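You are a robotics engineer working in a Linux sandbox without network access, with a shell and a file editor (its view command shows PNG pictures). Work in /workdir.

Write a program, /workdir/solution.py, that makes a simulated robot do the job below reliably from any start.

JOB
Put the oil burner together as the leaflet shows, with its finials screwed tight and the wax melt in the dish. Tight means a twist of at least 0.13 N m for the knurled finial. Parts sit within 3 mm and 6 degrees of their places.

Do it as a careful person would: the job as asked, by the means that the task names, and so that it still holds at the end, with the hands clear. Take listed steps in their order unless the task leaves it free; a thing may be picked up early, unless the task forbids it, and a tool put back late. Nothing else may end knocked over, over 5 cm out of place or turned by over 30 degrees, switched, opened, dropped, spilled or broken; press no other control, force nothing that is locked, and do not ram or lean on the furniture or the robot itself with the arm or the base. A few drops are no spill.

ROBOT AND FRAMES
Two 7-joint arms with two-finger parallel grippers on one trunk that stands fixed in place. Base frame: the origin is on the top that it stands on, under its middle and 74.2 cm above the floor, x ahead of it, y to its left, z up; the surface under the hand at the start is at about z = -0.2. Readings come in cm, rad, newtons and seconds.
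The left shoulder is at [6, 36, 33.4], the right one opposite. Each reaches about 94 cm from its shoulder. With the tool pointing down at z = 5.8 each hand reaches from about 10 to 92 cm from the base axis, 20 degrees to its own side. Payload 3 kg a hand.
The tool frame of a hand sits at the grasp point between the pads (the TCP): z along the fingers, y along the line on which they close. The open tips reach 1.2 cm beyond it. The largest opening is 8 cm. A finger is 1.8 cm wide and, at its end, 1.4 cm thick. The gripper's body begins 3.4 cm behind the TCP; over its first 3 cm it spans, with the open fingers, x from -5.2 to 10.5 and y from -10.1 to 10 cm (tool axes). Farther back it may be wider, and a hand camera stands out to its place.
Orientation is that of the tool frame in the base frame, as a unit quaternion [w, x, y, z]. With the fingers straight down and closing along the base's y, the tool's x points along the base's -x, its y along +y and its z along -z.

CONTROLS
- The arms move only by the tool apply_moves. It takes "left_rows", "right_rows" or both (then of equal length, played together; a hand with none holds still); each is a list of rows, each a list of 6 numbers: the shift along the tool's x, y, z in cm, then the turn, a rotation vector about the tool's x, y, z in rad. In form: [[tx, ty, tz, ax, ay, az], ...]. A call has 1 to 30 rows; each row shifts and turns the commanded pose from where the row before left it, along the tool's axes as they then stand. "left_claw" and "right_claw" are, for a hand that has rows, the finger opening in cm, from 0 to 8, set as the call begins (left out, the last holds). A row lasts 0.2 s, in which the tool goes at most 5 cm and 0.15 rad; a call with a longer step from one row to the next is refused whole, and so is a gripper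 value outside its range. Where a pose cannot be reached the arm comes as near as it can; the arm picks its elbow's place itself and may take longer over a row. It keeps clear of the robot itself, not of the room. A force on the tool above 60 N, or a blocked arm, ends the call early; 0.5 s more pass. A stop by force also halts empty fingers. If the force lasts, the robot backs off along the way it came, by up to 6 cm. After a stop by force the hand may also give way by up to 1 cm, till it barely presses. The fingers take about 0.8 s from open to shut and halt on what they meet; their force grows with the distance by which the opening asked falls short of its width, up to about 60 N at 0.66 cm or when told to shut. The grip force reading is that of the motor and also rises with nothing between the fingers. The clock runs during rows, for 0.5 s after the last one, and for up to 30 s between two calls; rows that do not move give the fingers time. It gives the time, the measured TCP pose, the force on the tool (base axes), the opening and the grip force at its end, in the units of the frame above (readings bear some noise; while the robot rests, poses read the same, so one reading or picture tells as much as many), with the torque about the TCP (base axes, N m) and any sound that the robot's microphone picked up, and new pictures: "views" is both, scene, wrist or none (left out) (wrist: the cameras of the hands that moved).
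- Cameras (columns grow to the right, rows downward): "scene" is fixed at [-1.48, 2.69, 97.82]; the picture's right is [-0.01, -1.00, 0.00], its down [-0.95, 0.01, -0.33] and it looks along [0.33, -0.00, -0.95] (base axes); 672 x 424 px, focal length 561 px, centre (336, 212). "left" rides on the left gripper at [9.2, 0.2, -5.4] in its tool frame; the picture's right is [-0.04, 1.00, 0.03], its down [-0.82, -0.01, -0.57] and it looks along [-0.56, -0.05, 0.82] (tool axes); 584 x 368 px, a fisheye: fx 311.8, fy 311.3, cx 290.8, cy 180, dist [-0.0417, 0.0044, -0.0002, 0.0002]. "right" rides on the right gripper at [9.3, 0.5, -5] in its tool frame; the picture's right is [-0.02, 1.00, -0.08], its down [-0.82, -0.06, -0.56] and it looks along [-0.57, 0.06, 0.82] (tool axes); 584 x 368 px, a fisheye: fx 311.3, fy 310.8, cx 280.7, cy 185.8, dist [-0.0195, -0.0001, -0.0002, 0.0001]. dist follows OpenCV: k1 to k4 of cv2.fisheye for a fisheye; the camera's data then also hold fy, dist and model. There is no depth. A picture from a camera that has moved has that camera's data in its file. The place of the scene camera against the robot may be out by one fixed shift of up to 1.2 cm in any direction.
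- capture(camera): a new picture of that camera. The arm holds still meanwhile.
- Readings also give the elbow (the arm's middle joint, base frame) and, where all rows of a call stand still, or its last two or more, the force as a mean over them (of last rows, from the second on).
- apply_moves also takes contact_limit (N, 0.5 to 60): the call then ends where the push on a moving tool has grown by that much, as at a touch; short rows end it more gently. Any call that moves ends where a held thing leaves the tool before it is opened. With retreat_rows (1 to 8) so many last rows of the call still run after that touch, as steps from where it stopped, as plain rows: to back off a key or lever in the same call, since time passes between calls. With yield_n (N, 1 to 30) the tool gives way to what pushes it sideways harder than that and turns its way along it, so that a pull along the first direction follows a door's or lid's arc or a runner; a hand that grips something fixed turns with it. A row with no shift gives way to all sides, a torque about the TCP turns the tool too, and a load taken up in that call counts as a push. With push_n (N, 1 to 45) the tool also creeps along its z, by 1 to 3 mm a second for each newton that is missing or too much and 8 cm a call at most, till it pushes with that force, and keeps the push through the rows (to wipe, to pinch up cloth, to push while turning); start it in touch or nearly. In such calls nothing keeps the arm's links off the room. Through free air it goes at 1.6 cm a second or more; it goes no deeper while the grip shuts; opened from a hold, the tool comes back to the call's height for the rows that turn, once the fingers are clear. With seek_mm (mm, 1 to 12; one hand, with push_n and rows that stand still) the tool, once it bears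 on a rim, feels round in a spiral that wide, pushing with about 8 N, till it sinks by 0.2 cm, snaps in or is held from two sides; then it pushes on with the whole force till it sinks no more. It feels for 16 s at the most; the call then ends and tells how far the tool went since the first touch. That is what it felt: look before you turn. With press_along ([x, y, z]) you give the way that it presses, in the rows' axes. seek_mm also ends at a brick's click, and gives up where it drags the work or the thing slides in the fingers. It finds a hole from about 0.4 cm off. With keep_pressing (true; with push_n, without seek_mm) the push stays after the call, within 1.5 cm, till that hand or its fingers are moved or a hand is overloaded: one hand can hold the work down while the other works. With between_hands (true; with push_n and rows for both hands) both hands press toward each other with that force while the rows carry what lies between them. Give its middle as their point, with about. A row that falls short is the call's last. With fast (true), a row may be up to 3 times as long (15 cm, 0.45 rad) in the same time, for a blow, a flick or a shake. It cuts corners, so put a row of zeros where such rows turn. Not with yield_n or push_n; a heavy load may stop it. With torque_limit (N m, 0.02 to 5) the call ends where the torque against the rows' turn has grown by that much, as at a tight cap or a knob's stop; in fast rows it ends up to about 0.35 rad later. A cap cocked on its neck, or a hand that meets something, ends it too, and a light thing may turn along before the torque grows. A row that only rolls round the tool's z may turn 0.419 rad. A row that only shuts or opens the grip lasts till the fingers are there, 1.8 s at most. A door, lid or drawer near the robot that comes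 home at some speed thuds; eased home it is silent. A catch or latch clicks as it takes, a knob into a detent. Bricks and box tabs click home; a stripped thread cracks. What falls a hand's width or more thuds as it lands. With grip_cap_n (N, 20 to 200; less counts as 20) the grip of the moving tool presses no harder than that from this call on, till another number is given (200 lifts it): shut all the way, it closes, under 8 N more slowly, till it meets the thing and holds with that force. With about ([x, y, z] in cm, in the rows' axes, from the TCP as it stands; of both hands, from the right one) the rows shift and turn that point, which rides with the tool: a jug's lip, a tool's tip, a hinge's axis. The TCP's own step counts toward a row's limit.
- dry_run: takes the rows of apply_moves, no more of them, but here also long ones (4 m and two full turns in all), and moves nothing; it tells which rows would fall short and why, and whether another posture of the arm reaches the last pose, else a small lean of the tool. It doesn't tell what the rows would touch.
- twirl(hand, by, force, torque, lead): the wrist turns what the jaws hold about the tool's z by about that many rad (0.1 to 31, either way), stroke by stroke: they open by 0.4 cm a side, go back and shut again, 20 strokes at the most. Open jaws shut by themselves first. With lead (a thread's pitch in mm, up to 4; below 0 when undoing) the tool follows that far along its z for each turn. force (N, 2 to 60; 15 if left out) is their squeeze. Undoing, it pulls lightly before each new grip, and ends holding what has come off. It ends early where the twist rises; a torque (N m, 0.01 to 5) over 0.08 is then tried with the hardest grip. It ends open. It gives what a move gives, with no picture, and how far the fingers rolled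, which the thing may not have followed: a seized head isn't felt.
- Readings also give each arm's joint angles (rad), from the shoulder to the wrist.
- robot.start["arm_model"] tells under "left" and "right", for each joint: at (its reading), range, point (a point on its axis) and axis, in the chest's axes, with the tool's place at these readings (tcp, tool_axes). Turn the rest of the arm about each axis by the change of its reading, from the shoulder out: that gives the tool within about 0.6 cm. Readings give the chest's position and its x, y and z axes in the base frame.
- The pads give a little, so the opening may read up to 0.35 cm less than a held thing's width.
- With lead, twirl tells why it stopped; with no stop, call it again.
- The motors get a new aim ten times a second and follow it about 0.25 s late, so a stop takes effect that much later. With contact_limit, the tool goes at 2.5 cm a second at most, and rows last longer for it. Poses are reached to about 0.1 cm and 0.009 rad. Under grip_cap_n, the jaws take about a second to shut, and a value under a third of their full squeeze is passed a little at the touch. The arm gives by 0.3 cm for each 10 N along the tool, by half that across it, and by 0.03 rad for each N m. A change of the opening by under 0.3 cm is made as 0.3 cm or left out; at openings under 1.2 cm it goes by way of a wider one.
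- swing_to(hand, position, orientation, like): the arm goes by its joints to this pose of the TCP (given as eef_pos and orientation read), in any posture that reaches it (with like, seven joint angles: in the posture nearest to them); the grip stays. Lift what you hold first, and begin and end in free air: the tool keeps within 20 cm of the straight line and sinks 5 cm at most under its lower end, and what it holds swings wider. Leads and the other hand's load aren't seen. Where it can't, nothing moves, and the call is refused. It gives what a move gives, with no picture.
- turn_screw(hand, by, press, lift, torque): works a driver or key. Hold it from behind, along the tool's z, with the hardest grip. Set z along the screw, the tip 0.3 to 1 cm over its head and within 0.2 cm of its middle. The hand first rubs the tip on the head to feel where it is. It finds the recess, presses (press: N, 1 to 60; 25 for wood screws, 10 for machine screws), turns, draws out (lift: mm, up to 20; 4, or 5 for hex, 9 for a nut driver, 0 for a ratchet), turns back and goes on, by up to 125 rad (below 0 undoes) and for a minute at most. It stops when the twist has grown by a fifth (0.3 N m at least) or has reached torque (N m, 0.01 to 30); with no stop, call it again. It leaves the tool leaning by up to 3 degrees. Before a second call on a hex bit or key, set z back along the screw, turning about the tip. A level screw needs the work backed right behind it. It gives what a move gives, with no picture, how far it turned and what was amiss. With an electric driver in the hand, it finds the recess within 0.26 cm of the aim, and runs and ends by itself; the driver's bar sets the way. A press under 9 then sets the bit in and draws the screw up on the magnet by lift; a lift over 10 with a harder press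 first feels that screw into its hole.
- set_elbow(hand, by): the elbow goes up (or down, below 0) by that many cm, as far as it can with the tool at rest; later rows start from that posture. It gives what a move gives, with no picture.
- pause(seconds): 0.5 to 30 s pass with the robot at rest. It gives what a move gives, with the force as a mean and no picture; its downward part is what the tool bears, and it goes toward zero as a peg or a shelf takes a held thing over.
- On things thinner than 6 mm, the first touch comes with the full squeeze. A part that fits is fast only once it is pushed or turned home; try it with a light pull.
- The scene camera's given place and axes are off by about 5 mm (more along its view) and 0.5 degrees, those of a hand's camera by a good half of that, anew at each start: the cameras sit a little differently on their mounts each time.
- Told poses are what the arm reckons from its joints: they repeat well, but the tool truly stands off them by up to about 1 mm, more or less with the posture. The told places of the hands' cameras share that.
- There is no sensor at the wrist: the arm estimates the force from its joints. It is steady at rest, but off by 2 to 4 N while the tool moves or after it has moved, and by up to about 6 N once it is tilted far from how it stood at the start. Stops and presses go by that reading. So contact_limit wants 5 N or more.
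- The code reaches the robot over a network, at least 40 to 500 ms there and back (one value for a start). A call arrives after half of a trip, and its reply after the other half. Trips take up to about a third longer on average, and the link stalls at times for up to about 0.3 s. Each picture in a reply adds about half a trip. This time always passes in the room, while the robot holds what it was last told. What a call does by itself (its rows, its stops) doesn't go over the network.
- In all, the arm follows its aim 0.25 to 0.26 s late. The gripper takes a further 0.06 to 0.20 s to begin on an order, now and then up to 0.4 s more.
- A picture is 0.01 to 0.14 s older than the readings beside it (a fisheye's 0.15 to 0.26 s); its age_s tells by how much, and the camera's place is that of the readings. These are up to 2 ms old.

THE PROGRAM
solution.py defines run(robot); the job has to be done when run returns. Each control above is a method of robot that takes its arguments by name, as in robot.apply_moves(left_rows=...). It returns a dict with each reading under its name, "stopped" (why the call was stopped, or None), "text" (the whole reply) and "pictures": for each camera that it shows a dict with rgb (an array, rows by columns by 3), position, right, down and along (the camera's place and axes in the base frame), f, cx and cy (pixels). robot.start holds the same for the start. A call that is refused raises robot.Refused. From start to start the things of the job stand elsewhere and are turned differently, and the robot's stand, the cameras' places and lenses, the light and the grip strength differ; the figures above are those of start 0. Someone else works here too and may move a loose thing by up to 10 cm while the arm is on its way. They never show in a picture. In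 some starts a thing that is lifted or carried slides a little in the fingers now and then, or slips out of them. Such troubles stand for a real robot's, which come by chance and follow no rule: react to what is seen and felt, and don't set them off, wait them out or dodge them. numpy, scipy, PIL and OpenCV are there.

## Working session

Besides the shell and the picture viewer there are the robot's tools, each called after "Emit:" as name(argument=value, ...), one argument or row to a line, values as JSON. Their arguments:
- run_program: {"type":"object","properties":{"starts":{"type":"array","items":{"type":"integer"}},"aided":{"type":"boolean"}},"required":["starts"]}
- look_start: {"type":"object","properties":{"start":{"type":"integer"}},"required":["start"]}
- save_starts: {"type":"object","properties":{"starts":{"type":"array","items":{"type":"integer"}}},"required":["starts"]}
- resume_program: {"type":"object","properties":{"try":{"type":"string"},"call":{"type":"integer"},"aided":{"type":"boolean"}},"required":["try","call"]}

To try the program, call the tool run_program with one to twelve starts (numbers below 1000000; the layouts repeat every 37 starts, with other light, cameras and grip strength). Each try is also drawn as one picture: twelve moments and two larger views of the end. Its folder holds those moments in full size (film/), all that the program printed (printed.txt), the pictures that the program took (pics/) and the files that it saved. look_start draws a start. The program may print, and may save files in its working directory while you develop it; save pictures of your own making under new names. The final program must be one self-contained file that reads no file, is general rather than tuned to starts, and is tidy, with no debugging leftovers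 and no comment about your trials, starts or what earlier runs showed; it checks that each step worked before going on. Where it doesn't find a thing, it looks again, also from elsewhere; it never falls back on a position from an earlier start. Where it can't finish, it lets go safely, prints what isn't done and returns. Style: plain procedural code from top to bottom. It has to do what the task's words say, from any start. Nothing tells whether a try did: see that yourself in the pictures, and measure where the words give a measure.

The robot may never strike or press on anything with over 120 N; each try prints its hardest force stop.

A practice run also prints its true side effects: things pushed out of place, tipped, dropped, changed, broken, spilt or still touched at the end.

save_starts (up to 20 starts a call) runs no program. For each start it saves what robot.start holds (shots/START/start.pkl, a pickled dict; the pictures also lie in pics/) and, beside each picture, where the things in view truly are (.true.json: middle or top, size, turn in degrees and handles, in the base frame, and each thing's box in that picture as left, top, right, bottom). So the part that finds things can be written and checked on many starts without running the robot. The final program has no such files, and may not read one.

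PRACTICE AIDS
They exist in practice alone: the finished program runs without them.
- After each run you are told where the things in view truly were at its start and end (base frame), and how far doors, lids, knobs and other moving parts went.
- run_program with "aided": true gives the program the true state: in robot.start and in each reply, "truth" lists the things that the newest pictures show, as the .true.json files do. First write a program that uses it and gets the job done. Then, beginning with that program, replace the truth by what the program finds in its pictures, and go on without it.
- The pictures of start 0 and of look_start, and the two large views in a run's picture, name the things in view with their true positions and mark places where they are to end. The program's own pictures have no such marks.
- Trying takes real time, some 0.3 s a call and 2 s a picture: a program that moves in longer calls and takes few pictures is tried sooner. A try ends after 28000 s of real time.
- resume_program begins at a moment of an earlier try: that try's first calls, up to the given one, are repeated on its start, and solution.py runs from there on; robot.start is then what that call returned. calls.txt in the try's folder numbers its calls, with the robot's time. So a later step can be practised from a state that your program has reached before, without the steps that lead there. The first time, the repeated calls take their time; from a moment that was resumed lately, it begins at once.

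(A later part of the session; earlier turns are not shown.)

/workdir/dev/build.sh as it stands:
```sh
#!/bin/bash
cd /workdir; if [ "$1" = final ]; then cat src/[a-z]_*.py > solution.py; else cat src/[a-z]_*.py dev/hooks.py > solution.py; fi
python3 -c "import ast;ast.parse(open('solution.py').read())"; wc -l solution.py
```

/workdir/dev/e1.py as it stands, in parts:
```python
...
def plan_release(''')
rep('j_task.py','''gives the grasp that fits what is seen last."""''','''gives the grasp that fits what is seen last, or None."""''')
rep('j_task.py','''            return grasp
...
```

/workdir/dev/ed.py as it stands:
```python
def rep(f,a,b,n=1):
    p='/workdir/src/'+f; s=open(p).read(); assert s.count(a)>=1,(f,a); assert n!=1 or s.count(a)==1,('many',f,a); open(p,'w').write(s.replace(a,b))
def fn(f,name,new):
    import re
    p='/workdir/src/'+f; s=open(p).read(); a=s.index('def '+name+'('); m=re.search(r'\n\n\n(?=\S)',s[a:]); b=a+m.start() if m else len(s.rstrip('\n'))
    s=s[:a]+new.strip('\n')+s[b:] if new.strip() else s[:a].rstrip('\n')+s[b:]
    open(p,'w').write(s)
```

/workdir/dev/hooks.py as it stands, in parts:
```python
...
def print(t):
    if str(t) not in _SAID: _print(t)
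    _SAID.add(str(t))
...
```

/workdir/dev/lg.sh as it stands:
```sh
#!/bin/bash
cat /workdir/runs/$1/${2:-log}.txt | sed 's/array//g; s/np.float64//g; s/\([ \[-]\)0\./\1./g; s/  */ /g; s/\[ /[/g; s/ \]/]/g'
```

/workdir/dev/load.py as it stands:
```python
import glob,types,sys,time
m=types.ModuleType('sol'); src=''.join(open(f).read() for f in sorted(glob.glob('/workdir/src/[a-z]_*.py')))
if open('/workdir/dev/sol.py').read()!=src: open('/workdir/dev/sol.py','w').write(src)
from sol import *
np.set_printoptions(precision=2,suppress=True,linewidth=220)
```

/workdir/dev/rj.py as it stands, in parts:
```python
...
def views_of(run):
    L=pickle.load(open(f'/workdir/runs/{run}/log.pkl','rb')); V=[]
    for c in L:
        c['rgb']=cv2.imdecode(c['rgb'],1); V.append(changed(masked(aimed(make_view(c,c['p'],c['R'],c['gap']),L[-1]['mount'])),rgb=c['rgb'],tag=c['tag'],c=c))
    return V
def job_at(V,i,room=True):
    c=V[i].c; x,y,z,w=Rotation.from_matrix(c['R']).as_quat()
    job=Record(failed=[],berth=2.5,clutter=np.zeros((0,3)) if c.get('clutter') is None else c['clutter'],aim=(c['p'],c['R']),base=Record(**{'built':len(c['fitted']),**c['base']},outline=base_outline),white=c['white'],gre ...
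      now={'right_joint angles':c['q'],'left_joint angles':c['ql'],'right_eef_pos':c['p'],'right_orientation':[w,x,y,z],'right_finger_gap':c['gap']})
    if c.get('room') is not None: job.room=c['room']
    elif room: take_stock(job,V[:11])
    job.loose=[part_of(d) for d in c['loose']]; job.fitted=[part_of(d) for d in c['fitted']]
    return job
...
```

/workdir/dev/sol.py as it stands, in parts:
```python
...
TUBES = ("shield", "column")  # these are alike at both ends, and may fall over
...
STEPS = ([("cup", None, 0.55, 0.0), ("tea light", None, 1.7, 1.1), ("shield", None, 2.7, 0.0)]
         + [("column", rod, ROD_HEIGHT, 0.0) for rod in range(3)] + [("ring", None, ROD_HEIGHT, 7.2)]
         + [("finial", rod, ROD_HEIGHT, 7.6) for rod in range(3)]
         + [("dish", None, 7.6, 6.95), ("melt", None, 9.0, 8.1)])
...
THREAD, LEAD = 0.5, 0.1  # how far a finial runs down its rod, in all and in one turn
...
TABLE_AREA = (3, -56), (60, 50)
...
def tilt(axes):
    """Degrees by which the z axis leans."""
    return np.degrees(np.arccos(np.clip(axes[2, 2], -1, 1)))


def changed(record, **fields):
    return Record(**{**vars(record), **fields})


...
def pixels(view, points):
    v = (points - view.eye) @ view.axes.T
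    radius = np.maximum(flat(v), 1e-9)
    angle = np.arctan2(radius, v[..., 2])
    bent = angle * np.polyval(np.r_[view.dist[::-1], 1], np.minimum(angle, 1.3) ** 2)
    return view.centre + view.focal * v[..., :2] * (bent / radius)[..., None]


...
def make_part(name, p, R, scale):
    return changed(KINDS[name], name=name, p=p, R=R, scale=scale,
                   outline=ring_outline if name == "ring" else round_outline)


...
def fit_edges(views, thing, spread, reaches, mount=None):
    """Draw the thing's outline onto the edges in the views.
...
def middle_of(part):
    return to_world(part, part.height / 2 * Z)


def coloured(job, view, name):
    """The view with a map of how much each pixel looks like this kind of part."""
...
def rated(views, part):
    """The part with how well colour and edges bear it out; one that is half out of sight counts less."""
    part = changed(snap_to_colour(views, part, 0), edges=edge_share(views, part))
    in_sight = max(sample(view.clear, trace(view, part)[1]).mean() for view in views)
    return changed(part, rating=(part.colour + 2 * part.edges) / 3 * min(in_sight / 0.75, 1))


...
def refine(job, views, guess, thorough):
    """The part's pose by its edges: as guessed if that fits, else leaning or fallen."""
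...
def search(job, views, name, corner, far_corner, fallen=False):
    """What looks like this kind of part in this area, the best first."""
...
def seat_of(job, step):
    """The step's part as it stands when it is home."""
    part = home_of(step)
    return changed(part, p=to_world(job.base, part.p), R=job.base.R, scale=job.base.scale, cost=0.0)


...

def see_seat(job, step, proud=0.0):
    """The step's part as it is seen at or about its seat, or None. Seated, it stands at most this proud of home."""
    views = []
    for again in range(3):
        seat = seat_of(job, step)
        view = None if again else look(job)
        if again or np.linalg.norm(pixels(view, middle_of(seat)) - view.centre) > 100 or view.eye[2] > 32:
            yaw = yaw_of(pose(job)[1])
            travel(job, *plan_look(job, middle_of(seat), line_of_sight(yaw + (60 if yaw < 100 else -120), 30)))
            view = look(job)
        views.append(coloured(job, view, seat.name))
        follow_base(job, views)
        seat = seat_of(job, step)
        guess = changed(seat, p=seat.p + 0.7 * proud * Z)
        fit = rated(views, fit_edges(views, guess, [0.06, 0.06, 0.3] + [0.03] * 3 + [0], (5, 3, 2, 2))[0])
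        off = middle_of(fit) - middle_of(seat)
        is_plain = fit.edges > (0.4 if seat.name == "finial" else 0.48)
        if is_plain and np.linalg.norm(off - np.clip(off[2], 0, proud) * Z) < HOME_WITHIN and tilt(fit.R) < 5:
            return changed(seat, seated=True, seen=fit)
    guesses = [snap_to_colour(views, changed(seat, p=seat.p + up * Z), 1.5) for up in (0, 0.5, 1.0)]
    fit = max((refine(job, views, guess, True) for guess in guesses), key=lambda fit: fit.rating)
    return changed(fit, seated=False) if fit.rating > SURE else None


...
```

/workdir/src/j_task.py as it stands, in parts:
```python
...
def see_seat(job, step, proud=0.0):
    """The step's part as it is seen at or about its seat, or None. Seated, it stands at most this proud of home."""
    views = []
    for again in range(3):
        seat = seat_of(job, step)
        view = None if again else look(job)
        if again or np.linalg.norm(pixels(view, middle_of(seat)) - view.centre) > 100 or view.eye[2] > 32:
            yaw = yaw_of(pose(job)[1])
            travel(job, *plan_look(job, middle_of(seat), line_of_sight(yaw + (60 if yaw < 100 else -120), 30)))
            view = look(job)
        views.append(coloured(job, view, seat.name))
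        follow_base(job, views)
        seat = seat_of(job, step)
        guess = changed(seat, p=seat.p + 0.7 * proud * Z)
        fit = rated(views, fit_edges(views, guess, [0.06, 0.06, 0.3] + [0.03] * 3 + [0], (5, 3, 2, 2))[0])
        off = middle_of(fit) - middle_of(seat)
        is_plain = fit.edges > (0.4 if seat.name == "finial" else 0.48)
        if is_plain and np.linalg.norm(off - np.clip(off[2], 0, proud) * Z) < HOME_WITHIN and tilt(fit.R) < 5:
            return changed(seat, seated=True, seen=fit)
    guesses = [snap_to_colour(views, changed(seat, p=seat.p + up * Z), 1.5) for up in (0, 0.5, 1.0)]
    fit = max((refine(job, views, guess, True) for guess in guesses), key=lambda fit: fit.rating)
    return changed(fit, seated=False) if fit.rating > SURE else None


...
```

```bash
cd /workdir && cat > dev/s1.py <<'E'
import re,glob,numpy as np,collections
D=collections.defaultdict(list)
for f in sorted(glob.glob('/workdir/runs/02[4-9]*/log.txt')+glob.glob('/workdir/runs/03*/log.txt')):
    for l in open(f):
        if 'SEAT' in l and 'True' in l:
            m=re.search(r"'([a-z ]+)\[.*\] t(\d+) c(\S+) e([\d.]+)(?: err\[(.*?)\])?",l)
            e=np.array(m[5].split(),float) if m[5] else np.full(3,np.nan)
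            D[m[1]].append((float(m[3]),float(m[4]),np.linalg.norm(e),f[14:-8]))
for k,v in D.items():
    a=np.array([x[:3] for x in v]); ok=~(a[:,2]>(1.5 if k=='ring' else .6))
    print(k,len(a),'c',np.percentile(a[ok,0],[0,2,10,50,100]).round(2),'e',np.percentile(a[ok,1],[0,2,10,50,100]).round(2),'bad',[(x[0],x[1],round(x[2],1),x[3]) for x,o in zip(v,ok) if not o][:8])
E
python3 dev/s1.py | cut -c1-500; cat src/d_fit.py
```

```text
cup 94 c [0.51 0.56 0.64 0.67 0.73] e [0.53 0.54 0.58 0.64 0.7 ] bad []
tea light 94 c [0.45 0.47 0.49 0.51 0.57] e [0.58 0.61 0.62 0.68 0.76] bad [(-0.0, 0.52, np.float64(15.0), '032_start152'), (0.0, 0.52, np.float64(13.7), '032_start155'), (0.0, 0.48, np.float64(23.0), '032_start156')]
shield 89 c [-0.31 -0.23 -0.15 -0.05  0.24] e [0.5  0.51 0.54 0.58 0.7 ] bad []
column 262 c [0.09 0.2  0.29 0.48 0.77] e [0.55 0.59 0.62 0.68 0.77] bad []
ring 86 c [0.39 0.44 0.53 0.62 0.75] e [0.68 0.68 0.7  0.74 0.77] bad []
finial 480 c [0.11 0.25 0.32 0.49 0.73] e [0.4  0.46 0.55 0.66 0.82] bad [(0.42, 0.56, np.float64(0.7), '025_start11'), (0.32, 0.45, np.float64(0.6), '025_start11'), (0.33, 0.5, np.float64(0.6), '025_start11'), (0.32, 0.53, np.float64(0.7), '025_start11'), (0.3, 0.53, np.float64(0.7), '025_start11'), (0.33, 0.56, np.float64(0.7), '025_start11')]
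dish 77 c [0.29 0.34 0.38 0.57 0.73] e [0.73 0.76 0.78 0.82 0.88] bad [(0.09, 0.44, np.float64(0.7), '026_start31')]
melt 76 c [0.8  0.82 0.86 0.88 0.88] e [0.71 0.73 0.82 0.89 0.96] bad []


# ---------------------------------------------------------------- fitting outlines

def circle(centre, radius, spokes):
    """Edge points, each a row of its place and its direction."""
    return np.hstack([centre + radius * spokes, np.cross(Z, spokes)])


def flanks(centre, radius, heights, eye):
    """The two edges of an upright cylinder as seen from the eye."""
    toward = eye - centre
    half = np.arccos(min(radius / flat(toward), 1))
    sides = heading(np.arctan2(toward[1], toward[0]) + np.array([half, -half]))
    return np.array([np.r_[centre + radius * side + h * Z, way * Z]
                     for side, way in zip(sides, (1, -1)) for h in heights])


def home_of(step):
    """The step's part as it stands when it is home, in the frame of the burner's base."""
    name, rod, _, home = step
    return make_part(name, home * Z + (0 if rod is None else ROD_CIRCLE * around(3)[rod]), np.eye(3), 1.0)


def base_outline(base, eye):
    """The edges of the base and of the parts on it; each part hides what was there before it."""
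    plate = [np.r_[PLATE_HALF * side + t * np.cross(Z, side), np.cross(Z, side)]
             for side in around(4) for t in np.linspace(-3.2, 3.2, 14)]
    wire = circle(GALLERY_HEIGHT * Z, GALLERY_RADIUS, around(40))
    across = np.hstack([GALLERY_WIRE * unit(np.cross(wire[:, 3:], wire[:, :3] - eye)), np.zeros((40, 3))])
    rods = [flanks(ROD_CIRCLE * spoke, ROD_RADIUS, np.linspace(0.5, 8.2, 16), eye) for spoke in around(3)]
    edges = np.vstack([plate, wire + across, wire - across] + rods)
    for part in map(home_of, STEPS[:base.built]):
        if part.name != "shield":
            rays = edges[:, :3] + np.arange(0, 12, 0.4)[:, None, None] * unit(eye - edges[:, :3])
            edges = edges[outside_by(part, rays).min(0) > 0]
        edges = np.vstack([edges, part.outline(part, eye - part.p) + np.r_[part.p, 0, 0, 0]])
    return edges


def rim(centre, radius, thickness, spokes, eye, hole=False):
    """The edge of a flat piece: the lower one where its wall shows, else the upper one."""
    edges = circle(centre, radius, spokes)
    shows = (((eye - edges[:, :3]) * spokes).sum(1) > 0) != hole
    edges[:, 2] += thickness * ~shows
    edges[:, 3:] *= -1 if hole else 1
    return edges


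def ring_outline(ring, eye):
    edges = [rim(0, ring.bore, ring.height, around(36), eye, hole=True)]
    for angle in np.radians([0, 120, 240]):
        lug = ROD_CIRCLE * heading(angle)
        edges += [rim(0, ring.radius, ring.height, heading(angle + np.linspace(0.35, 1.75, 12)), eye),
                  rim(lug, LUG_RADIUS, ring.height, heading(angle + np.linspace(-2, 2, 12)), eye),
                  rim(lug, HOLE_RADIUS, ring.height, around(6), eye, hole=True)]
    return np.vstack(edges)


def round_outline(part, eye):
    spokes = around(int(16 + 10 * part.radius))
    near = spokes @ eye > part.radius
    glass = part.name == "shield"
    edges = [circle(part.low * Z, part.radius, spokes[near | (eye[2] < part.low) | glass])]
    if near.any():
        heights = np.arange(part.low + 0.15, part.high - 0.1, 0.3)
        edges.append(flanks(np.zeros(3), part.radius, heights, eye))
    if part.name == "column":
        edges += [circle(height * Z, part.radius, spokes[near]) for height in (FERRULE, part.height - FERRULE)]
    if part.name == "finial":
        middle = (part.height - part.top) * Z
        sight = unit(eye - middle)
        side = unit(np.cross(sight, Z + 1e-6 * X))
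        outward = spokes @ [side, np.cross(sight, side), sight]
        dome = np.hstack([middle + part.top * outward, np.cross(sight, outward)])
        edges += [dome[outward[:, 2] > 0], circle(part.high * Z, part.radius - 0.05, spokes[near])]
    else:
        edges.append(circle(part.high * Z, part.top, spokes[near | (eye[2] > part.high) | glass]))
        if part.bore and eye[2] > part.high:
            edges.append(circle(part.high * Z, part.bore, spokes[::2]))
    return np.vstack(edges)


def make_part(name, p, R, scale):
    return changed(KINDS[name], name=name, p=p, R=R, scale=scale,
                   outline=ring_outline if name == "ring" else round_outline)


def trace(view, thing):
    """The thing's edge points in its own frame, their pixels, and the normals there."""
    edges = thing.outline(thing, to_local(thing, view.eye))
    spots = pixels(view, to_world(thing, edges[:, :3]))
    along = unit(pixels(view, to_world(thing, edges[:, :3] + 0.01 * edges[:, 3:])) - spots)
    return edges[:, :3], spots, along[:, ::-1] * [-1, 1]


def strips(spots, normals, steps):
    """For each spot a strip of pixels, four wide, at these steps along its normal."""
    return (spots[:, None, None] + steps[:, None, None] * normals[:, None, None]
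            + np.arange(-1.5, 2)[:, None] * (normals[:, ::-1] * [-1, 1])[:, None, None])


def nearest_edges(view, spots, normals, reach):
    """How far along its normal each spot lies from a sharp edge, and the weight of that edge."""
    steps = np.arange(-reach - 1, reach + 1.01, 0.25)
    profiles = sample(view.tone, strips(spots, normals, steps)).mean(2)
    slope = 4 * np.linalg.norm(ndimage.gaussian_filter1d(profiles, 2.5, axis=1, order=1), axis=2)
    before, here, after = slope[:, :-2], slope[:, 1:-1], slope[:, 2:]
    merit = (here >= before) * (here > after) * np.sqrt(here) * np.exp(-0.85 * (steps[1:-1] / reach) ** 2)
    best = np.arange(len(spots)), merit.argmax(1)
    between = (before - after)[best] / (2 * (before - 2 * here + after)[best] - 1e-9)
    weight = np.minimum(here[best] / 0.4, 1) * (merit[best] > 0) * sample(view.clear, spots)
    return steps[1:-1][best[1]] + 0.25 * np.clip(between, -1, 1), weight


def nudged(thing, by):
    return changed(thing, p=thing.p + by[:3], R=turn(by[3:6]) @ thing.R, scale=thing.scale + by[6])


def fit_edges(views, thing, spread, reaches, mount=None):
    """Draw the thing's outline onto the edges in the views.

    spread says how free its shift, turn and scale are, then the camera's mount if one is given.
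    Gives the thing and the mount.
    """
    spread = np.array(spread, float)
    free = np.flatnonzero(spread)

    def state(values):
        by = np.zeros(13)
        by[free] = values * spread[free]
        if mount is None:
            return nudged(thing, by), None, views
        return nudged(thing, by), mount + by[7:], [aimed(view, mount + by[7:]) for view in views]

    def across(values, traces):
        moved, _, seen_from = state(values)
        return np.concatenate([((pixels(view, to_world(moved, points)) - spots) * normals).sum(1)
                               for view, (points, spots, normals) in zip(seen_from, traces)])

    values = np.zeros(len(free))
    for reach in reaches:
        moved, _, seen_from = state(values)
        traces = [trace(view, moved) for view in seen_from]
        offset, weight = np.hstack([nearest_edges(view, spots, normals, reach)
                                    for view, (_, spots, normals) in zip(views, traces)])
        slopes = np.stack([across(values + 0.001 * axis, traces) / 0.001 for axis in np.eye(len(free))], 1)
        step = np.zeros(len(free))
        for tolerance in np.geomspace(reach / 2, max(0.4, reach / 6), 6):
            trust = weight ** 2 / (1 + ((offset - slopes @ step) / tolerance) ** 2) / 4
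            step = np.linalg.solve(slopes.T * trust @ slopes + np.eye(len(free)), slopes.T @ (trust * offset) - values)
        values = values + step
    return state(values)[:2]


def edge_share(views, thing):
    """The share of the thing's visible outline that lies along edges, however faint."""
    hits, seen = 0.0, 1e-9
    for view in views:
        _, spots, normals = trace(view, thing)
        offset, _ = nearest_edges(view, spots, normals, 3)
        patches = sample(view.tone, strips(spots + offset[:, None] * normals, normals, np.arange(-1.5, 2)))
        across, along = [((patches.mean(axis).transpose(0, 2, 1) @ [-1, -1, 1, 1]) ** 2).sum(1) for axis in (2, 1)]
        clear = sample(view.clear, spots)
        hits += (clear * np.exp(-0.3 * offset ** 2) * (across - along) / (across + along + 0.2)).sum()
        seen += clear.sum()
    return hits / seen


# ---------------------------------------------------------------- board and base

def find_board(views, white):
    """A first guess of the burner's base from the green board that it sits on, or None."""
    points = grid(np.arange(5, 60, 0.4), np.arange(-55, 58, 0.4), 0.4)[:, :, 0]
    greens = [(((view.tint - white).sum(2) < -0.15) & (view.tint[..., 0] - white[0] < -0.07)).astype(np.float32)
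              for view in views]
    green = ndimage.gaussian_filter(mean_over_views(views, greens, points)[0], 2)
    window = grid(np.arange(-85, 86), np.arange(-85, 86)) * 0.4
    best, base = 0.5, None
    for R in spin(Z, np.radians(np.arange(-25, 25.1, 0.5))):
        shape = (np.abs(window @ R[:2, :2]) < BOARD_HALF - 0.5).all(2)
        cover = cv2.filter2D(green, -1, shape / shape.sum(), borderType=cv2.BORDER_CONSTANT)
        if cover.max() > best:
            best, middle = cover.max(), points.reshape(-1, 3)[cover.argmax()]
            base = Record(p=middle + R @ [-BOARD_AHEAD, 0, PLATE_THICK], R=R, scale=1.0,
                          outline=base_outline, built=0)
    return base


def calibrate(views, base):
    """Fit the bare base and the camera's true mount together, starting from the brass gallery."""
    shifts = grid(np.arange(-2.5, 2.5, 0.1), np.arange(-2.5, 2.5, 0.1), GALLERY_HEIGHT).reshape(-1, 3)
    sightings = []
    for view in views:
        spots = [pixels(view, base.p + shifts[:, None] + (GALLERY_RADIUS + out) * around(24)) for out in (0, -0.7, 0.7)]
        on, inside, outside = [sample(view.tint[..., 0] - view.tint[..., 1], ring) for ring in spots]
        score = (np.clip(on - np.maximum(inside, outside), -0.3, 0.3) * sample(view.clear, spots[0])).mean(1)
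        if score.max() > 0.1:
            sightings.append((view, pixels(view, base.p + shifts[score.argmax()])))

    def misses(values):
        centre = base.p + values[:3] + GALLERY_HEIGHT * Z
        return np.concatenate([pixels(aimed(view, values[3:]), centre) - spot for view, spot in sightings]
                              + [values / np.repeat([2, 0.4, 0.01], 3)])

    values = least_squares(misses, np.zeros(9), loss="soft_l1").x
    spread = [0.5, 0.5, 0.5, 0, 0, 0.03, 0.03] + [0.3] * 3 + [0.01] * 3
    return fit_edges(views, changed(base, p=base.p + values[:3]), spread, (6, 5, 4, 3, 2, 2), values[3:])
```

```bash
cd /workdir && cat dev/cm.py dev/rj.py; head -c 1500 dev/u1.py
```

```text
from rj import *
def show(job,x0=9,x1=56,y0=-43.5,y1=-67):
    H={}
    for x,y,z in job.clutter: H[x,y]=max(H.get((x,y),0),z)
    for y in np.arange(y0,y1,-1.5): print(f'{y:6}',''.join(f'{H[x,y]:3.0f}' if (x,y) in H else '  .' for x in np.arange(x0,x1,1.5)))
def table(job,part,step=10):
  near=obstacles(job,part.p,40,but=part); foot=flat(near[:,:3]-arms['right'].point[0])<1
  for yaw in range(-90,270,step):
    row=[]
    for pitch in range(-70,71,step):
        g=grasp_pose(job,part,yaw,pitch)
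        if g is None: continue
        p,R,l=g; q=posture(arms['right'],p,R)
        if q is None: continue
        c=min(clearance(job,near[foot],p-b*R[:,2],R,opening_for(part)) for b in(0,3,6.5)); c2=min(clearance(job,near[~foot],p-b*R[:,2],R,opening_for(part)) for b in(0,3,6.5))
        if c>-.5 and c2>-.5: row.append(f"{pitch}:{c:.1f}/{c2:.1f}/a{arm_clearance(job,near,q):.1f}/q4={q[3]:.2f},q7={q[6]:.1f}{'' if posture(arms['right'],p-HOVER*R[:,2],R) is not None else 'X'}")
    if row: print(yaw,*row)
# rebuild a job from a run's log
from prep import *
import sys,os
st=pickle.load(open('/workdir/shots/0/start.pkl','rb'))
arms={h:load_arm(st,h) for h in('left','right')}
def part_of(d):
    p=Record(**d,outline=ring_outline if d['name']=='ring' else round_outline); return changed(p,rest=p)
def views_of(run):
    L=pickle.load(open(f'/workdir/runs/{run}/log.pkl','rb')); V=[]
    for c in L:
        c['rgb']=cv2.imdecode(c['rgb'],1); V.append(changed(masked(aimed(make_view(c,c['p'],c['R'],c['gap']),L[-1]['mount'])),rgb=c['rgb'],tag=c['tag'],c=c))
    return V
def job_at(V,i,room=True):
    c=V[i].c; x,y,z,w=Rotation.from_matrix(c['R']).as_quat()
    job=Record(failed=[],berth=2.5,clutter=np.zeros((0,3)) if c.get('clutter') is None else c['clutter'],aim=(c['p'],c['R']),base=Record(**{'built':len(c['fitted']),**c['base']},outline=base_outline),white=c['white'],green=c['green'],mount=c['mount'],arms=arms,eye=V[0].told_eye,fitted=[],held=c['held'] and part_of(c['held']),
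      now={'right_joint angles':c['q'],'left_joint angles':c['ql'],'right_eef_pos':c['p'],'right_orientation':[w,x,y,z],'right_finger_gap':c['gap']})
    if c.get('room') is not None: job.room=c['room']
    elif room: take_stock(job,V[:11])
    job.loose=[part_of(d) for d in c['loose']]; job.fitted=[part_of(d) for d in c['fitted']]
    return job
def explain(job,p,R):
    here, gap = pose(job), job.now["right_finger_gap"]
    near = obstacles(job, (here[0] + p) / 2, flat(here[0] - p) / 2 + 35)
    print('from',here[0],np.array(job.now['right_joint angles']),'to',p,posture(arms['right'],p,R),clearance(job, near, *here, gap, job.held), clearance(job, near, p, R, gap, job.held))
    for bk,height in grid((1,0),(0, 16, 21, 27, 35, 42)).reshape(-1,2):
        stops = [raised(job, *end, height,bk) for end in (here, (p, R)) if end[0][2] < height - 1]
        path = path_through(job, stops + [(p, R)])
        if path is None: print(height,None); continue
        c=[clearance(job, near, *step[1:], gap, job.held) for step in path]; i=np.argmin(c)
        print(bk,height,round(c[i],2),i,len(c),path[i][1],round(arm_clearance(job, near, [step[0] for step in path]),2))
import json
def pic_view(run,n,V0,gap):
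    f=f'/workdir/runs/{run}/pics/{n:03d}_right'; c=json.load(open(f+'.json')); c['rgb']=cv2.imread(f+'.png')[...,::-1].copy()
    A=np.array([c['right'],c['down'],c['along']]); R=turn(turn_of(A.T@V0[0].told_axes)); p=np.array(c['position'])-R@V0[0].told_eye
    return changed(masked(aimed(make_view(c,p,R,gap),V0[-1].c['mount'])),rgb=c['rgb'])
from cm import *
name=sys.argv[1]; rng=np.random.default_rng(1); out=[]
for run,i in (('030_start135',48),('030_start133',32),('030_start144',36)):
    V=views_of(run)
    for k in range(int(sys.argv[2])):
        job=job_at(V,i); job.held=None; job.loose=[p for p in job.loose if p.name!=name]
        while 1:
            a=rng.uniform(0,6.28); R=turn(heading(a)*np.pi/2); kind=KINDS[name]
            part=make_part(name,on_floor(job,to_world(job.base,[rng.uniform(-8,15),rng.uniform(-28,28),0]))+kind.radius*Z-kind.height/2*R[:,2],R,job.base.scale)
            ob=obstacles(job,part.p,20)
            if (outside_by(part,ob[:,:3])-ob[:,3]).min()>0.2 and np.abs(to_local(job.base,to_world(part,np.outer([0,.5,1],kind.height*Z)))[:,:2]).max(1).min()>7+kind.radius: break
        s=''
        for n in range(5):
            job.loose.append(part); g=plan_grasp(job,part); job.loose.pop()
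            if g is None: s+="X%s"%np.r_[to_local(job.base,middle_of(part))[:2],part.R[:2,2]].round(1); break
            job.held=in_hand(g.part,*g.poses[0])
            tips_at = np.degrees(np.arctan2(2 * job.held.radius, job.held.height))
            leans = [lean for lean in range(-35, 36, 5) if abs(lean) < 0.85 * tips_at] + [-90, 90]+([] if name in TUBES else [-120,120,180])
            try: r=plan_release(job, free_spots(job, job.held), leans)
            except Setback: s+='R'; break
            part=in_world(job.held,*r.poses[0]); job.held=None
            if tilt(part.R)<45: s+='U'; break
      
```

```bash
cd /workdir/dev && cat > s2.py <<'E'
# empty-seat test: how does the NEXT step's part rate in the view in which the present step was verified?
from cm import *
import glob,collections
D=collections.defaultdict(list)
for run in sorted(glob.glob('/workdir/runs/030_*')+glob.glob('/workdir/runs/029_*')):
    V=views_of(run.split('/')[-1])
    for i,v in enumerate(V):
        if v.tag!='see_seat': continue
        job=job_at(V,i); k=len(job.fitted)
        if k+1>=len(STEPS): continue
        step=STEPS[k+1]; seat=seat_of(job,step)
        if np.linalg.norm(pixels(v, middle_of(seat)) - v.centre) > 100: continue
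        proud=THREAD*(step[0]=='finial')
        views=[coloured(job,v,seat.name)]
        guess = changed(seat, p=seat.p + 0.7 * proud * Z)
        fit = rated(views, fit_edges(views, guess, [0.06, 0.06, 0.3] + [0.03] * 3 + [0], (5, 3, 2, 2))[0])
        off = middle_of(fit) - middle_of(seat)
        D[seat.name].append((fit.colour,fit.edges,np.linalg.norm(off - np.clip(off[2], 0, proud) * Z)))
for k,v in D.items():
    a=np.array(v); print(k,len(a),'c',np.percentile(a[:,0],[0,50,90,100]).round(2),'e',np.percentile(a[:,1],[0,50,90,98,100]).round(2))
E
timeout 550 python3 s2.py 2>&1 | tail -12 | cut -c1-200
```

```text
tea light 24 c [0. 0. 0. 0.] e [0.25 0.36 0.4  0.47 0.51]
shield 24 c [-0.32 -0.24 -0.16 -0.12] e [0.17 0.21 0.25 0.28 0.29]
finial 24 c [-0.07  0.16  0.26  0.65] e [-0.1   0.13  0.26  0.44  0.5 ]
dish 32 c [-0.03  0.    0.    0.  ] e [0.06 0.2  0.25 0.37 0.4 ]
melt 26 c [0. 0. 0. 0.] e [-0.02  0.18  0.32  0.36  0.39]
column 22 c [-0.19 -0.1   0.    0.01] e [-0.04  0.04  0.1   0.14  0.16]
ring 20 c [0.03 0.12 0.22 0.29] e [0.1  0.17 0.2  0.22 0.23]
```

```bash
cd /workdir/dev && python3 - <<'E'
from ed import *
rep('j_task.py','''        is_plain = fit.edges > (0.4 if seat.name == "finial" else 0.48)
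''','''        is_plain = fit.edges > (0.4 if seat.name == "finial" else 0.48)
        is_plain &= fit.colour > 0.15 or seat.name in TUBES + ("finial",)
''')
E
cd /workdir; dev/lg.sh 032_start153 | grep -n -i -A12 "INJECT finial" | cut -c1-160 | head -60; cat src/i_plan.py
```

```text
240:1046 INJECT finial[40.73 -13.29 15.51] t0 c0.85 e0.68 err[-.07 .01 .01] T0
241-1048 SETBACK play the finial slipped out of the fingers
242-1049 base True [-.03 -.02 .] .64
243-1055 base True [.02 .01 .] .64
244-1060 base True [.02 .01 .] .65
245-1060 SEAT #110 None
246-1092 stock #117 [28.76 -3.33 1.71] 1.00 [.13 .15 -.04 -. -.01 -.] 
247- dish[20.38 -38.88 .37] t0 c0.95 e0.53 err[-.02 .02 -.03] T0 
248- melt[38.85 -10.42 1.09] t0 c0.68 e0.57 err[-.05 .08 -.01] T0 
249- finial[28.8 -43.98 .42] t0 c0.89 e0.70 err[-. -.08 .02] T0 
250- finial[29.05 -30.44 1.27] t0 c0.94 e0.59 err[.05 -.04 -.03] T0
251-1134 stock #123 [28.76 -3.33 1.71] 1.00 [.13 .15 -.04 -. -.01 -.] 
252- dish[20.37 -38.92 .37] t0 c0.96 e0.61 err[-.03 -.02 -.03] T0 
--
347:1864 INJECT finial[29.35 -18.63 8.27] t1 c0.78 e0.59 err[-.05 -.03 -.03] T1
348-1865 SETBACK play the finial slipped out of the fingers
349-1873 base True [-.01 -. .] .66
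350-1878 base True [. -. .] .65
351-1884 base True [.01 -. .] .66
352-1884 SEAT #231 (False, ([.11, -.05, -.14]), 'finial[32.87 -3.1 10.09] t31 c0.54 e0.43 err[-6.13 8.1 7.09] T0')
353-1891 sight #232 None
354-1891 SETBACK close_in the finial is no longer where it was
355-1922 stock #239 [28.76 -3.33 1.71] 1.00 [.13 .15 -.04 -. -.01 -.] 
356- dish[20.38 -38.9 .37] t0 c0.95 e0.60 err[-.02 -. -.03] T0 
357- melt[38.89 -10.52 1.09] t0 c0.73 e0.65 err[-.01 -.02 -.01] T0 
358- finial[28.78 -43.96 .42] t0 c0.90 e0.71 err[-.02 -.06 .02] T0 
359- finial[30.87 -15.56 1.27] t0 c0.95 e0.65 err[-.03 -.06 -.03] T0


# ---------------------------------------------------------------- choosing poses

def failures(job, p, R):
    """How much this pose is like those that have led to a setback in the present step."""
    return sum(max(2 - 1.6 * np.linalg.norm(R - axes), 0)
               for place, axes in job.failed if np.linalg.norm(p - place) < 2.5)


def berths(job):
    """The distances to keep from other things, the widest first; after setbacks the hand ventures closer."""
    return BERTHS[min(len(job.failed) // 2, len(BERTHS) - 1):]


def cheapest(job, choices, near, gap, wanted=1.5, least=0.15):
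    """Of choices with a cost and poses, the best that the arm reaches with room round the hand, or None."""
    arm, best = job.arms["right"], None
    for choice in sorted(choices, key=lambda choice: choice.cost):
        if best is not None and choice.cost >= best.cost:
            break
        room = wanted
        for p, R in choice.poses:
            room = min(room, clearance(job, near, p, R, gap)) if room >= least else room
        if room < least or (best is not None and choice.cost + 3 * (wanted - room) ** 2 >= best.cost):
            continue
        postures = [posture(arm, *choice.poses[end]) for end in {0, len(choice.poses) - 1}]
        if any(joints is None for joints in postures) or np.ptp(postures, axis=0)[6] > 2:
            continue
        room = min(room, arm_clearance(job, near, postures))
        cost = (choice.cost + 3 * (wanted - room) ** 2 + strain(postures).max() + 4 * failures(job, *choice.poses[0])
                + 0.1 * np.abs(postures[0] - job.now["right_joint angles"]).max())
        if room >= least and (best is None or cost < best.cost):
            best = changed(choice, cost=cost, room=room)
            job.chosen = best.poses[0]
    return best


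def plan_look(job, target, sight, distance=17.0):
    """A free pose from which the camera sees the target about along this line of sight."""
    ray = unit(np.array([-0.53, 0, 0.85]))
    choices = []
    for yaw, pitch, back in grid(range(0, 360, 15), range(-20, 60, 10), (0, 4, 9, 16)).reshape(-1, 3):
        R = down(yaw, pitch)
        p = target - R @ (job.eye + (distance + back) * ray)
        choices.append(Record(poses=[(p, R)], cost=4 * np.linalg.norm(R @ ray - sight) + abs(pitch) / 60 + back / 8))
    best = cheapest(job, choices, obstacles(job, target, 45), job.now["right_finger_gap"], 2.5, 1.8)
    if best is None:
        raise Setback("there is no room to look")
    return best.poses[0]


def line_of_sight(yaw, slant):
    return heading(np.radians(yaw)) * np.sin(np.radians(slant)) - Z * np.cos(np.radians(slant))


def opening_for(part):
    return min(2 * part.radius * part.scale + (1.2 if part.radius < 1 else 1.6), 8)


def tip_lift(job, part, p, R):
    """How far a tool at this part has to rise for its fingertips and its back block to clear the floor."""
    spans = np.outer([-1, 1], [part.radius, opening_for(part) / 2 + 1.45]).ravel()
    lowest = p + np.vstack([grid([-0.9, 0.9], spans, PAD_TIP).reshape(-1, 3), [-5.3, 0, -4.55]]) @ R.T
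    return max((floor_height(job, lowest, 0.3) + 0.15 - lowest[:, 2]).max(), 0)


def grasp_pose(job, part, yaw, pitch):
    """The tool pose that has the pads on the part, and how far it is raised to clear what is below; or None."""
    R = part.R @ down(yaw, pitch)
    touch = part.hold * Z
    if part.name == "ring":
        touch = touch + 0.2 * heading(np.radians(yaw)) * np.cos(3 * np.radians(yaw))
    toward_corner = np.clip(-0.57 * R[2, 0], -0.4, 0.4) * (tilt(part.R) < 45)
    p = to_world(part, touch) - R @ [toward_corner, 0, 0.7]
    lift = tip_lift(job, part, p, R)
    if part.name == "ring" and clearance(job, board_balls(job.base), p, R, 2 * part.radius * part.scale) < -0.05:
        lift = max(lift, 0.55)
    return (p + lift * Z, R, lift) if lift < (0.7 if part.name == "ring" else 0.45) else None


def in_hand(part, p, R):
    """The part's pose in the frame of a tool at this pose."""
    return changed(part, p=(part.p - p) @ R, R=R.T @ part.R)


def in_world(held, p, R):
    return changed(held, p=p + R @ held.p, R=R @ held.R)


def grasp_choices(job, part, step):
    """The grasps of the part, this many degrees apart; from a direct one it can go straight to its seat."""
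    yaws, pitches = range(0, 360, step), range(-180, 180, step)
    if part.name == "ring":
        yaws, pitches = range(0, 360, 60), [0]
    choices = []
    for yaw, pitch in grid(yaws, pitches).reshape(-1, 2):
        grasp = grasp_pose(job, part, yaw, pitch) if abs(abs(pitch) - tilt(part.R)) < 61 else None
        if grasp is None or tilt(-grasp[1]) > 61:
            continue
        p, R, lift = grasp
        direct = pitch in PITCHES[part.name] and tilt(part.R) < 5
        # The share of the hand's pitch range that it takes to stand the part upright.
        needed = max(pitch / 45, -pitch / 30)
        cost = 3 * (not direct) + 25 * lift ** 2 + (tilt(-R) / 35) ** 2
        cost += min(max(needed ** 2, needed ** 3), 8 + needed) + 8 * (part.name == "column" and needed > 1.5)
        poses = [(p - back * R[:, 2], R) for back in (0, 2, 4, HOVER)]
        choices.append(Record(poses=poses, cost=cost, direct=direct, part=part))
    return choices


def plan_grasp(job, part, like=None, step=10):
    """The best grasp of the part, with tool axes like these if given, or None."""
    choices = grasp_choices(job, part, step)
    if part.name in TUBES and tilt(part.R) > 45:
        choices += grasp_choices(job, turned_about_middle(part, np.pi * part.R[:, 0]), step)
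    if part.name == "finial" and tilt(part.R) > 15:
        # A finial is about as long as it is wide, so it can be moved into the open as if it stood upright.
        upright = changed(part, p=middle_of(part) - part.height / 2 * Z, R=np.eye(3))
        choices += [changed(choice, cost=choice.cost + 16, direct=False)
                    for choice in grasp_choices(job, upright, step)]
    for choice in [] if like is None else choices:
        choice.cost += 3 * np.linalg.norm(turn_of(like.T @ choice.poses[0][1]))
    best = cheapest(job, choices, obstacles(job, part.p, 40, but=part), opening_for(part))
    return plan_grasp(job, part, like, 5) if best is None and step > 5 else best


def plan_push(job, part):
    """The best stroke of the shut fingertips that slides a low part toward open ground, or None."""
    near, body = obstacles(job, part.p, 40, but=part), part_balls(part)[:, :3]
    if np.ptp(body[:, 2]) > 4:
        return None
    choices = []
    for yaw, share, aside in grid(range(0, 360, 15), (0.1, 0.5, 0.9), (0, -0.6, 0.6)).reshape(-1, 3):
        way = heading(np.radians(yaw))
        steps = np.outer(np.arange(0, 4.6, 0.5), way)
        rooms = (outside_by(part, near[:, :3] - steps[:, None]) - near[:, 3]).min(1)
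        floors = floor_height(job, body + steps[:, None]).max(1)
        starts = to_world(part, share * part.height * Z) + aside * np.cross(Z, way) - 1.1 * steps
        starts = starts[outside_by(part, starts) > 1.8]
        if len(starts) and rooms.min() > min(rooms[0], 0.2) - 0.15 and floors.max() <= floors[0]:
            places = starts[0] + (PAD_TIP - 0.3) * Z + np.vstack([steps[::3], HOVER * Z])
            choices += [Record(poses=[(p, down(yaw + quarter, pitch)) for p in places],
                               cost=abs(aside) + abs(pitch) / 20 - 2 * min(rooms[-3], 3))
                        for quarter, pitch in grid(range(0, 360, 90), (0, -20, 20)).reshape(-1, 2)]
    return cheapest(job, choices, near, 0, wanted=1)


def plan_release(job, seats, leans=(0,), like=None):
    """The best tool pose that has the held part on one of these seats, leaning by one of these degrees."""
    held = job.held
    if held.name == "ring":
        # The ring pivots between the pads and levels itself as it lands.
        held = turned_about_middle(held, np.cross(Z, held.R[:, 2]))
    else:
        side = unit(Y - held.R[1, 2] * held.R[:, 2])
        held = changed(held, R=np.c_[np.cross(side, held.R[:, 2]), side, held.R[:, 2]])
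    choices = []
    for yaw, lean in np.radians(grid(range(0, 360, 120 if held.name == "ring" else 10), leans).reshape(-1, 2)):
        axes = job.base.R @ spin(Z, yaw) @ spin(Y, lean)
        R, lies = axes @ held.R.T, held.name in TUBES and abs(lean) > 1
        foot = held.scale * (held.radius * abs(np.sin(lean)) + held.high * max(-np.cos(lean), 0)) * Z
        foot -= lies * held.height / 2 * axes[:, 2]
        cost = 50 * lean ** 2 + (0 if like is None else 5 * np.linalg.norm(turn_of(like.T @ R)))
        for seat in seats if tilt(-R) < 65 else []:
            p = seat.p + foot - R @ held.p
            lift = tip_lift(job, held, p, R)
            poses = [(p + (lift + up) * Z, R) for up in (0, 4)]
            choices.append(Record(poses=poses, cost=seat.cost + cost + 10 * lift, seat=seat))
            if lies:
                # Better still if the hand can then come at it aslant, as it must to stand it up.
                aslant = p + 0.3 * Z, down(np.degrees(yaw) + 180 * (lean > 0), -30)
                choices.append(changed(choices[-1], poses=poses + [aslant], cost=choices[-1].cost - 10))
    near = obstacles(job, seats[0].p, 60)
    near = near[(near[:, 2] > seats[0].p[2] + held.hold - 0.6) | (flat(near[:, :3] - job.base.p) > 7)]
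    best = cheapest(job, choices, near, 2 * held.radius * held.scale + 0.6, least=0.05)
    if best is None:
        raise Setback(f"there is no room to put the {held.name} down")
    return best


def free_spots(job, part):
    """Places on the board where this part can stand or lie with room round it, the best first."""
    size = max(part.radius, part.height / 2)
    half = BOARD_HALF - size - 2
    local = grid(BOARD_AHEAD + np.linspace(-half[0], half[0], 7), np.linspace(-half[1], half[1], 19), -PLATE_THICK)
    points = to_world(job.base, local[np.abs(local[..., :2]).max(-1) > PLATE_HALF + 3 + size])
    near = obstacles(job, job.base.p, 45)
    near = near[near[:, 2] - near[:, 3] < 10]
    room = (flat(points[:, None] - near[:, :3]) - near[:, 3]).min(1) - size
    reach = flat(points - job.arms["right"].point[0])
    cost = 100 * (room < 2) + np.maximum(5 - room, 0) + 2 * np.maximum(36 - reach, 0) + np.abs(reach - 44) / 10
    return [Record(p=points[i], R=job.base.R, cost=cost[i]) for i in np.argsort(cost)[:6]]
```

```bash
cd /workdir/dev && ./build.sh && cat prep.py | head -30 && cat > s3.py <<'E'
from cm import *
import sol
V=views_of('032_start153')
idx=[i for i,v in enumerate(V) if v.tag=='survey' and i>110]
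orig=sol.resting_poses
for a in range(0,24,6):
    views=[V[i] for i in idx[a:a+6]]; job=job_at(V,idx[a])
    T=[t['centre'] for t in views[0].c['truth'] if 'finial' in t['name']]
    tinted=[coloured(job,v,'finial') for v in views]
    sol.resting_poses=lambda name,scale,fallen:[make_part(name,h*Z,np.eye(3),scale) for h in (0,1,1.8)]
    r=search(job,tinted,'finial',*TABLE_AREA,True)
    print(T)
    for p in r[:4]:
        q=refine(job,tinted,p.rest,True)
        print('  ',middle_of(p),round(p.rating,2),middle_of(q),round(q.rating,2),round(tilt(q.R)))
E
timeout 550 python3 s3.py 2>&1 | tail -32 | cut -c1-200
```

```text
1773 solution.py
from load import *
from data import *
from mont import mont
CAL=pickle.load(open('/workdir/dev/calib.pkl','rb'))
def prep(s,left=True):
    L=pickle.load(open(glob.glob(f'/workdir/runs/01[12]_start{s}')[0]+'/log.pkl','rb'))
    white,m,p,R,sc=CAL[s]; base=Record(p=p,R=R,scale=sc,outline=base_outline,built=0); V=[]
    mk=lambda c,m: changed(masked(aimed(make_view(c,c['p'],c['R'],c['gap']),m)),tag=c['tag'].replace('light','tea light'),rgb=c['rgb'],hand=c['hand'])
    V=[mk(c,m) for c in L if c['hand']=='right']
    if left:
        W=[mk(c,np.zeros(6)) for c in L if c['hand']=='left']; wl=median_tint(W,grid(np.arange(7,14),np.arange(-20,21),-.4))
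        b,ml=calibrate(W,base); ml[:3]+=(base.p-b.p)@W[0].R
        V+=[changed(masked(aimed(v,ml)),tint=v.tint-wl+white) for v in W[1:3]]
    return V,base,white,truth(L)
def crop(v,target,half,n=300):
    z=unit(np.array(target,float)-v.eye); x=unit(np.cross(z,Z)); y=np.cross(z,x)
    g=np.linspace(-half,half,n); P=np.array(target)+g[None,:,None]*x+g[:,None,None]*y
    uv=pixels(v,P).astype(np.float32)
    im=cv2.remap(v.rgb,uv[...,0],uv[...,1],cv2.INTER_CUBIC)[...,::-1].copy()
    im=(255*(im/255.)**.7).astype(np.uint8)
    def to(Q):
        d=Q-v.eye; d=d/(d@z)[:,None]*((target-v.eye)@z); return (np.c_[d@x,d@y]/half+1)*(n-1)/2
    return im,to

def draw(v,part,half=None,n=300,txt=''):
    im,to=crop(v,to_world(part,Z*part.height/2),half or np.hypot(part.radius*(1.5 if part.name=='ring' else 1),part.height/2)*1.25,n)
    for q in to(to_world(part,trace(v,part)[0])): cv2.circle(im,tuple(np.round(q).astype(int)),1,(0,0,255),-1)
    cv2.putText(im,txt,(3,14),0,.5,(0,255,255),1)
    return im
def from_truth(k,t,base):
[[29.0, -30.4, 1.3], [39.0, -11.2, 3.0], [28.8, -43.9, 0.4]]
   [ 28.8  -43.98   0.42] 0.76 [ 28.8  -43.98   0.42] 0.76 0
   [ 38.96 -11.32   3.07] 0.71 [ 38.96 -11.32   3.07] 0.71 0
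   [ 29.05 -30.44   1.27] 0.7 [ 29.05 -30.44   1.27] 0.7 0
   [32.47 -4.64  3.78] 0.24 [32.47 -4.64  3.78] 0.24 0
[[29.0, -30.4, 1.3], [39.0, -11.2, 3.0], [28.8, -43.9, 0.4]]
   [ 28.79 -43.97   0.42] 0.78 [ 28.79 -43.97   0.42] 0.78 0
   [ 29.03 -30.46   1.27] 0.66 [ 29.03 -30.46   1.27] 0.66 0
   [ 38.95 -11.28   3.07] 0.64 [ 38.95 -11.28   3.07] 0.64 0
   [27.84 -1.63  2.78] 0.25 [27.84 -1.63  2.78] 0.25 0
[[29.0, -30.4, 1.3], [39.0, -11.2, 3.0], [28.8, -43.9, 0.4]]
   [ 28.8  -43.96   0.42] 0.75 [ 28.8  -43.96   0.42] 0.75 0
   [ 29.04 -30.46   1.27] 0.75 [ 29.04 -30.46   1.27] 0.75 0
   [ 38.95 -11.33   3.07] 0.65 [ 38.95 -11.33   3.07] 0.65 0
   [27.96  1.05  2.78] 0.2 [27.96  1.05  2.78] 0.2 0
[[29.0, -30.4, 1.3], [39.0, -11.2, 3.0], [28.8, -43.9, 0.4]]
   [ 28.78 -43.95   0.42] 0.8 [ 28.78 -43.95   0.42] 0.8 0
   [ 29.03 -30.44   1.27] 0.72 [ 29.03 -30.44   1.27] 0.72 0
   [ 38.99 -11.28   3.07] 0.66 [ 38.99 -11.28   3.07] 0.66 0
   [27.26 -4.45  2.78] 0.25 [27.4  -4.42  2.41] 0.3 23
```

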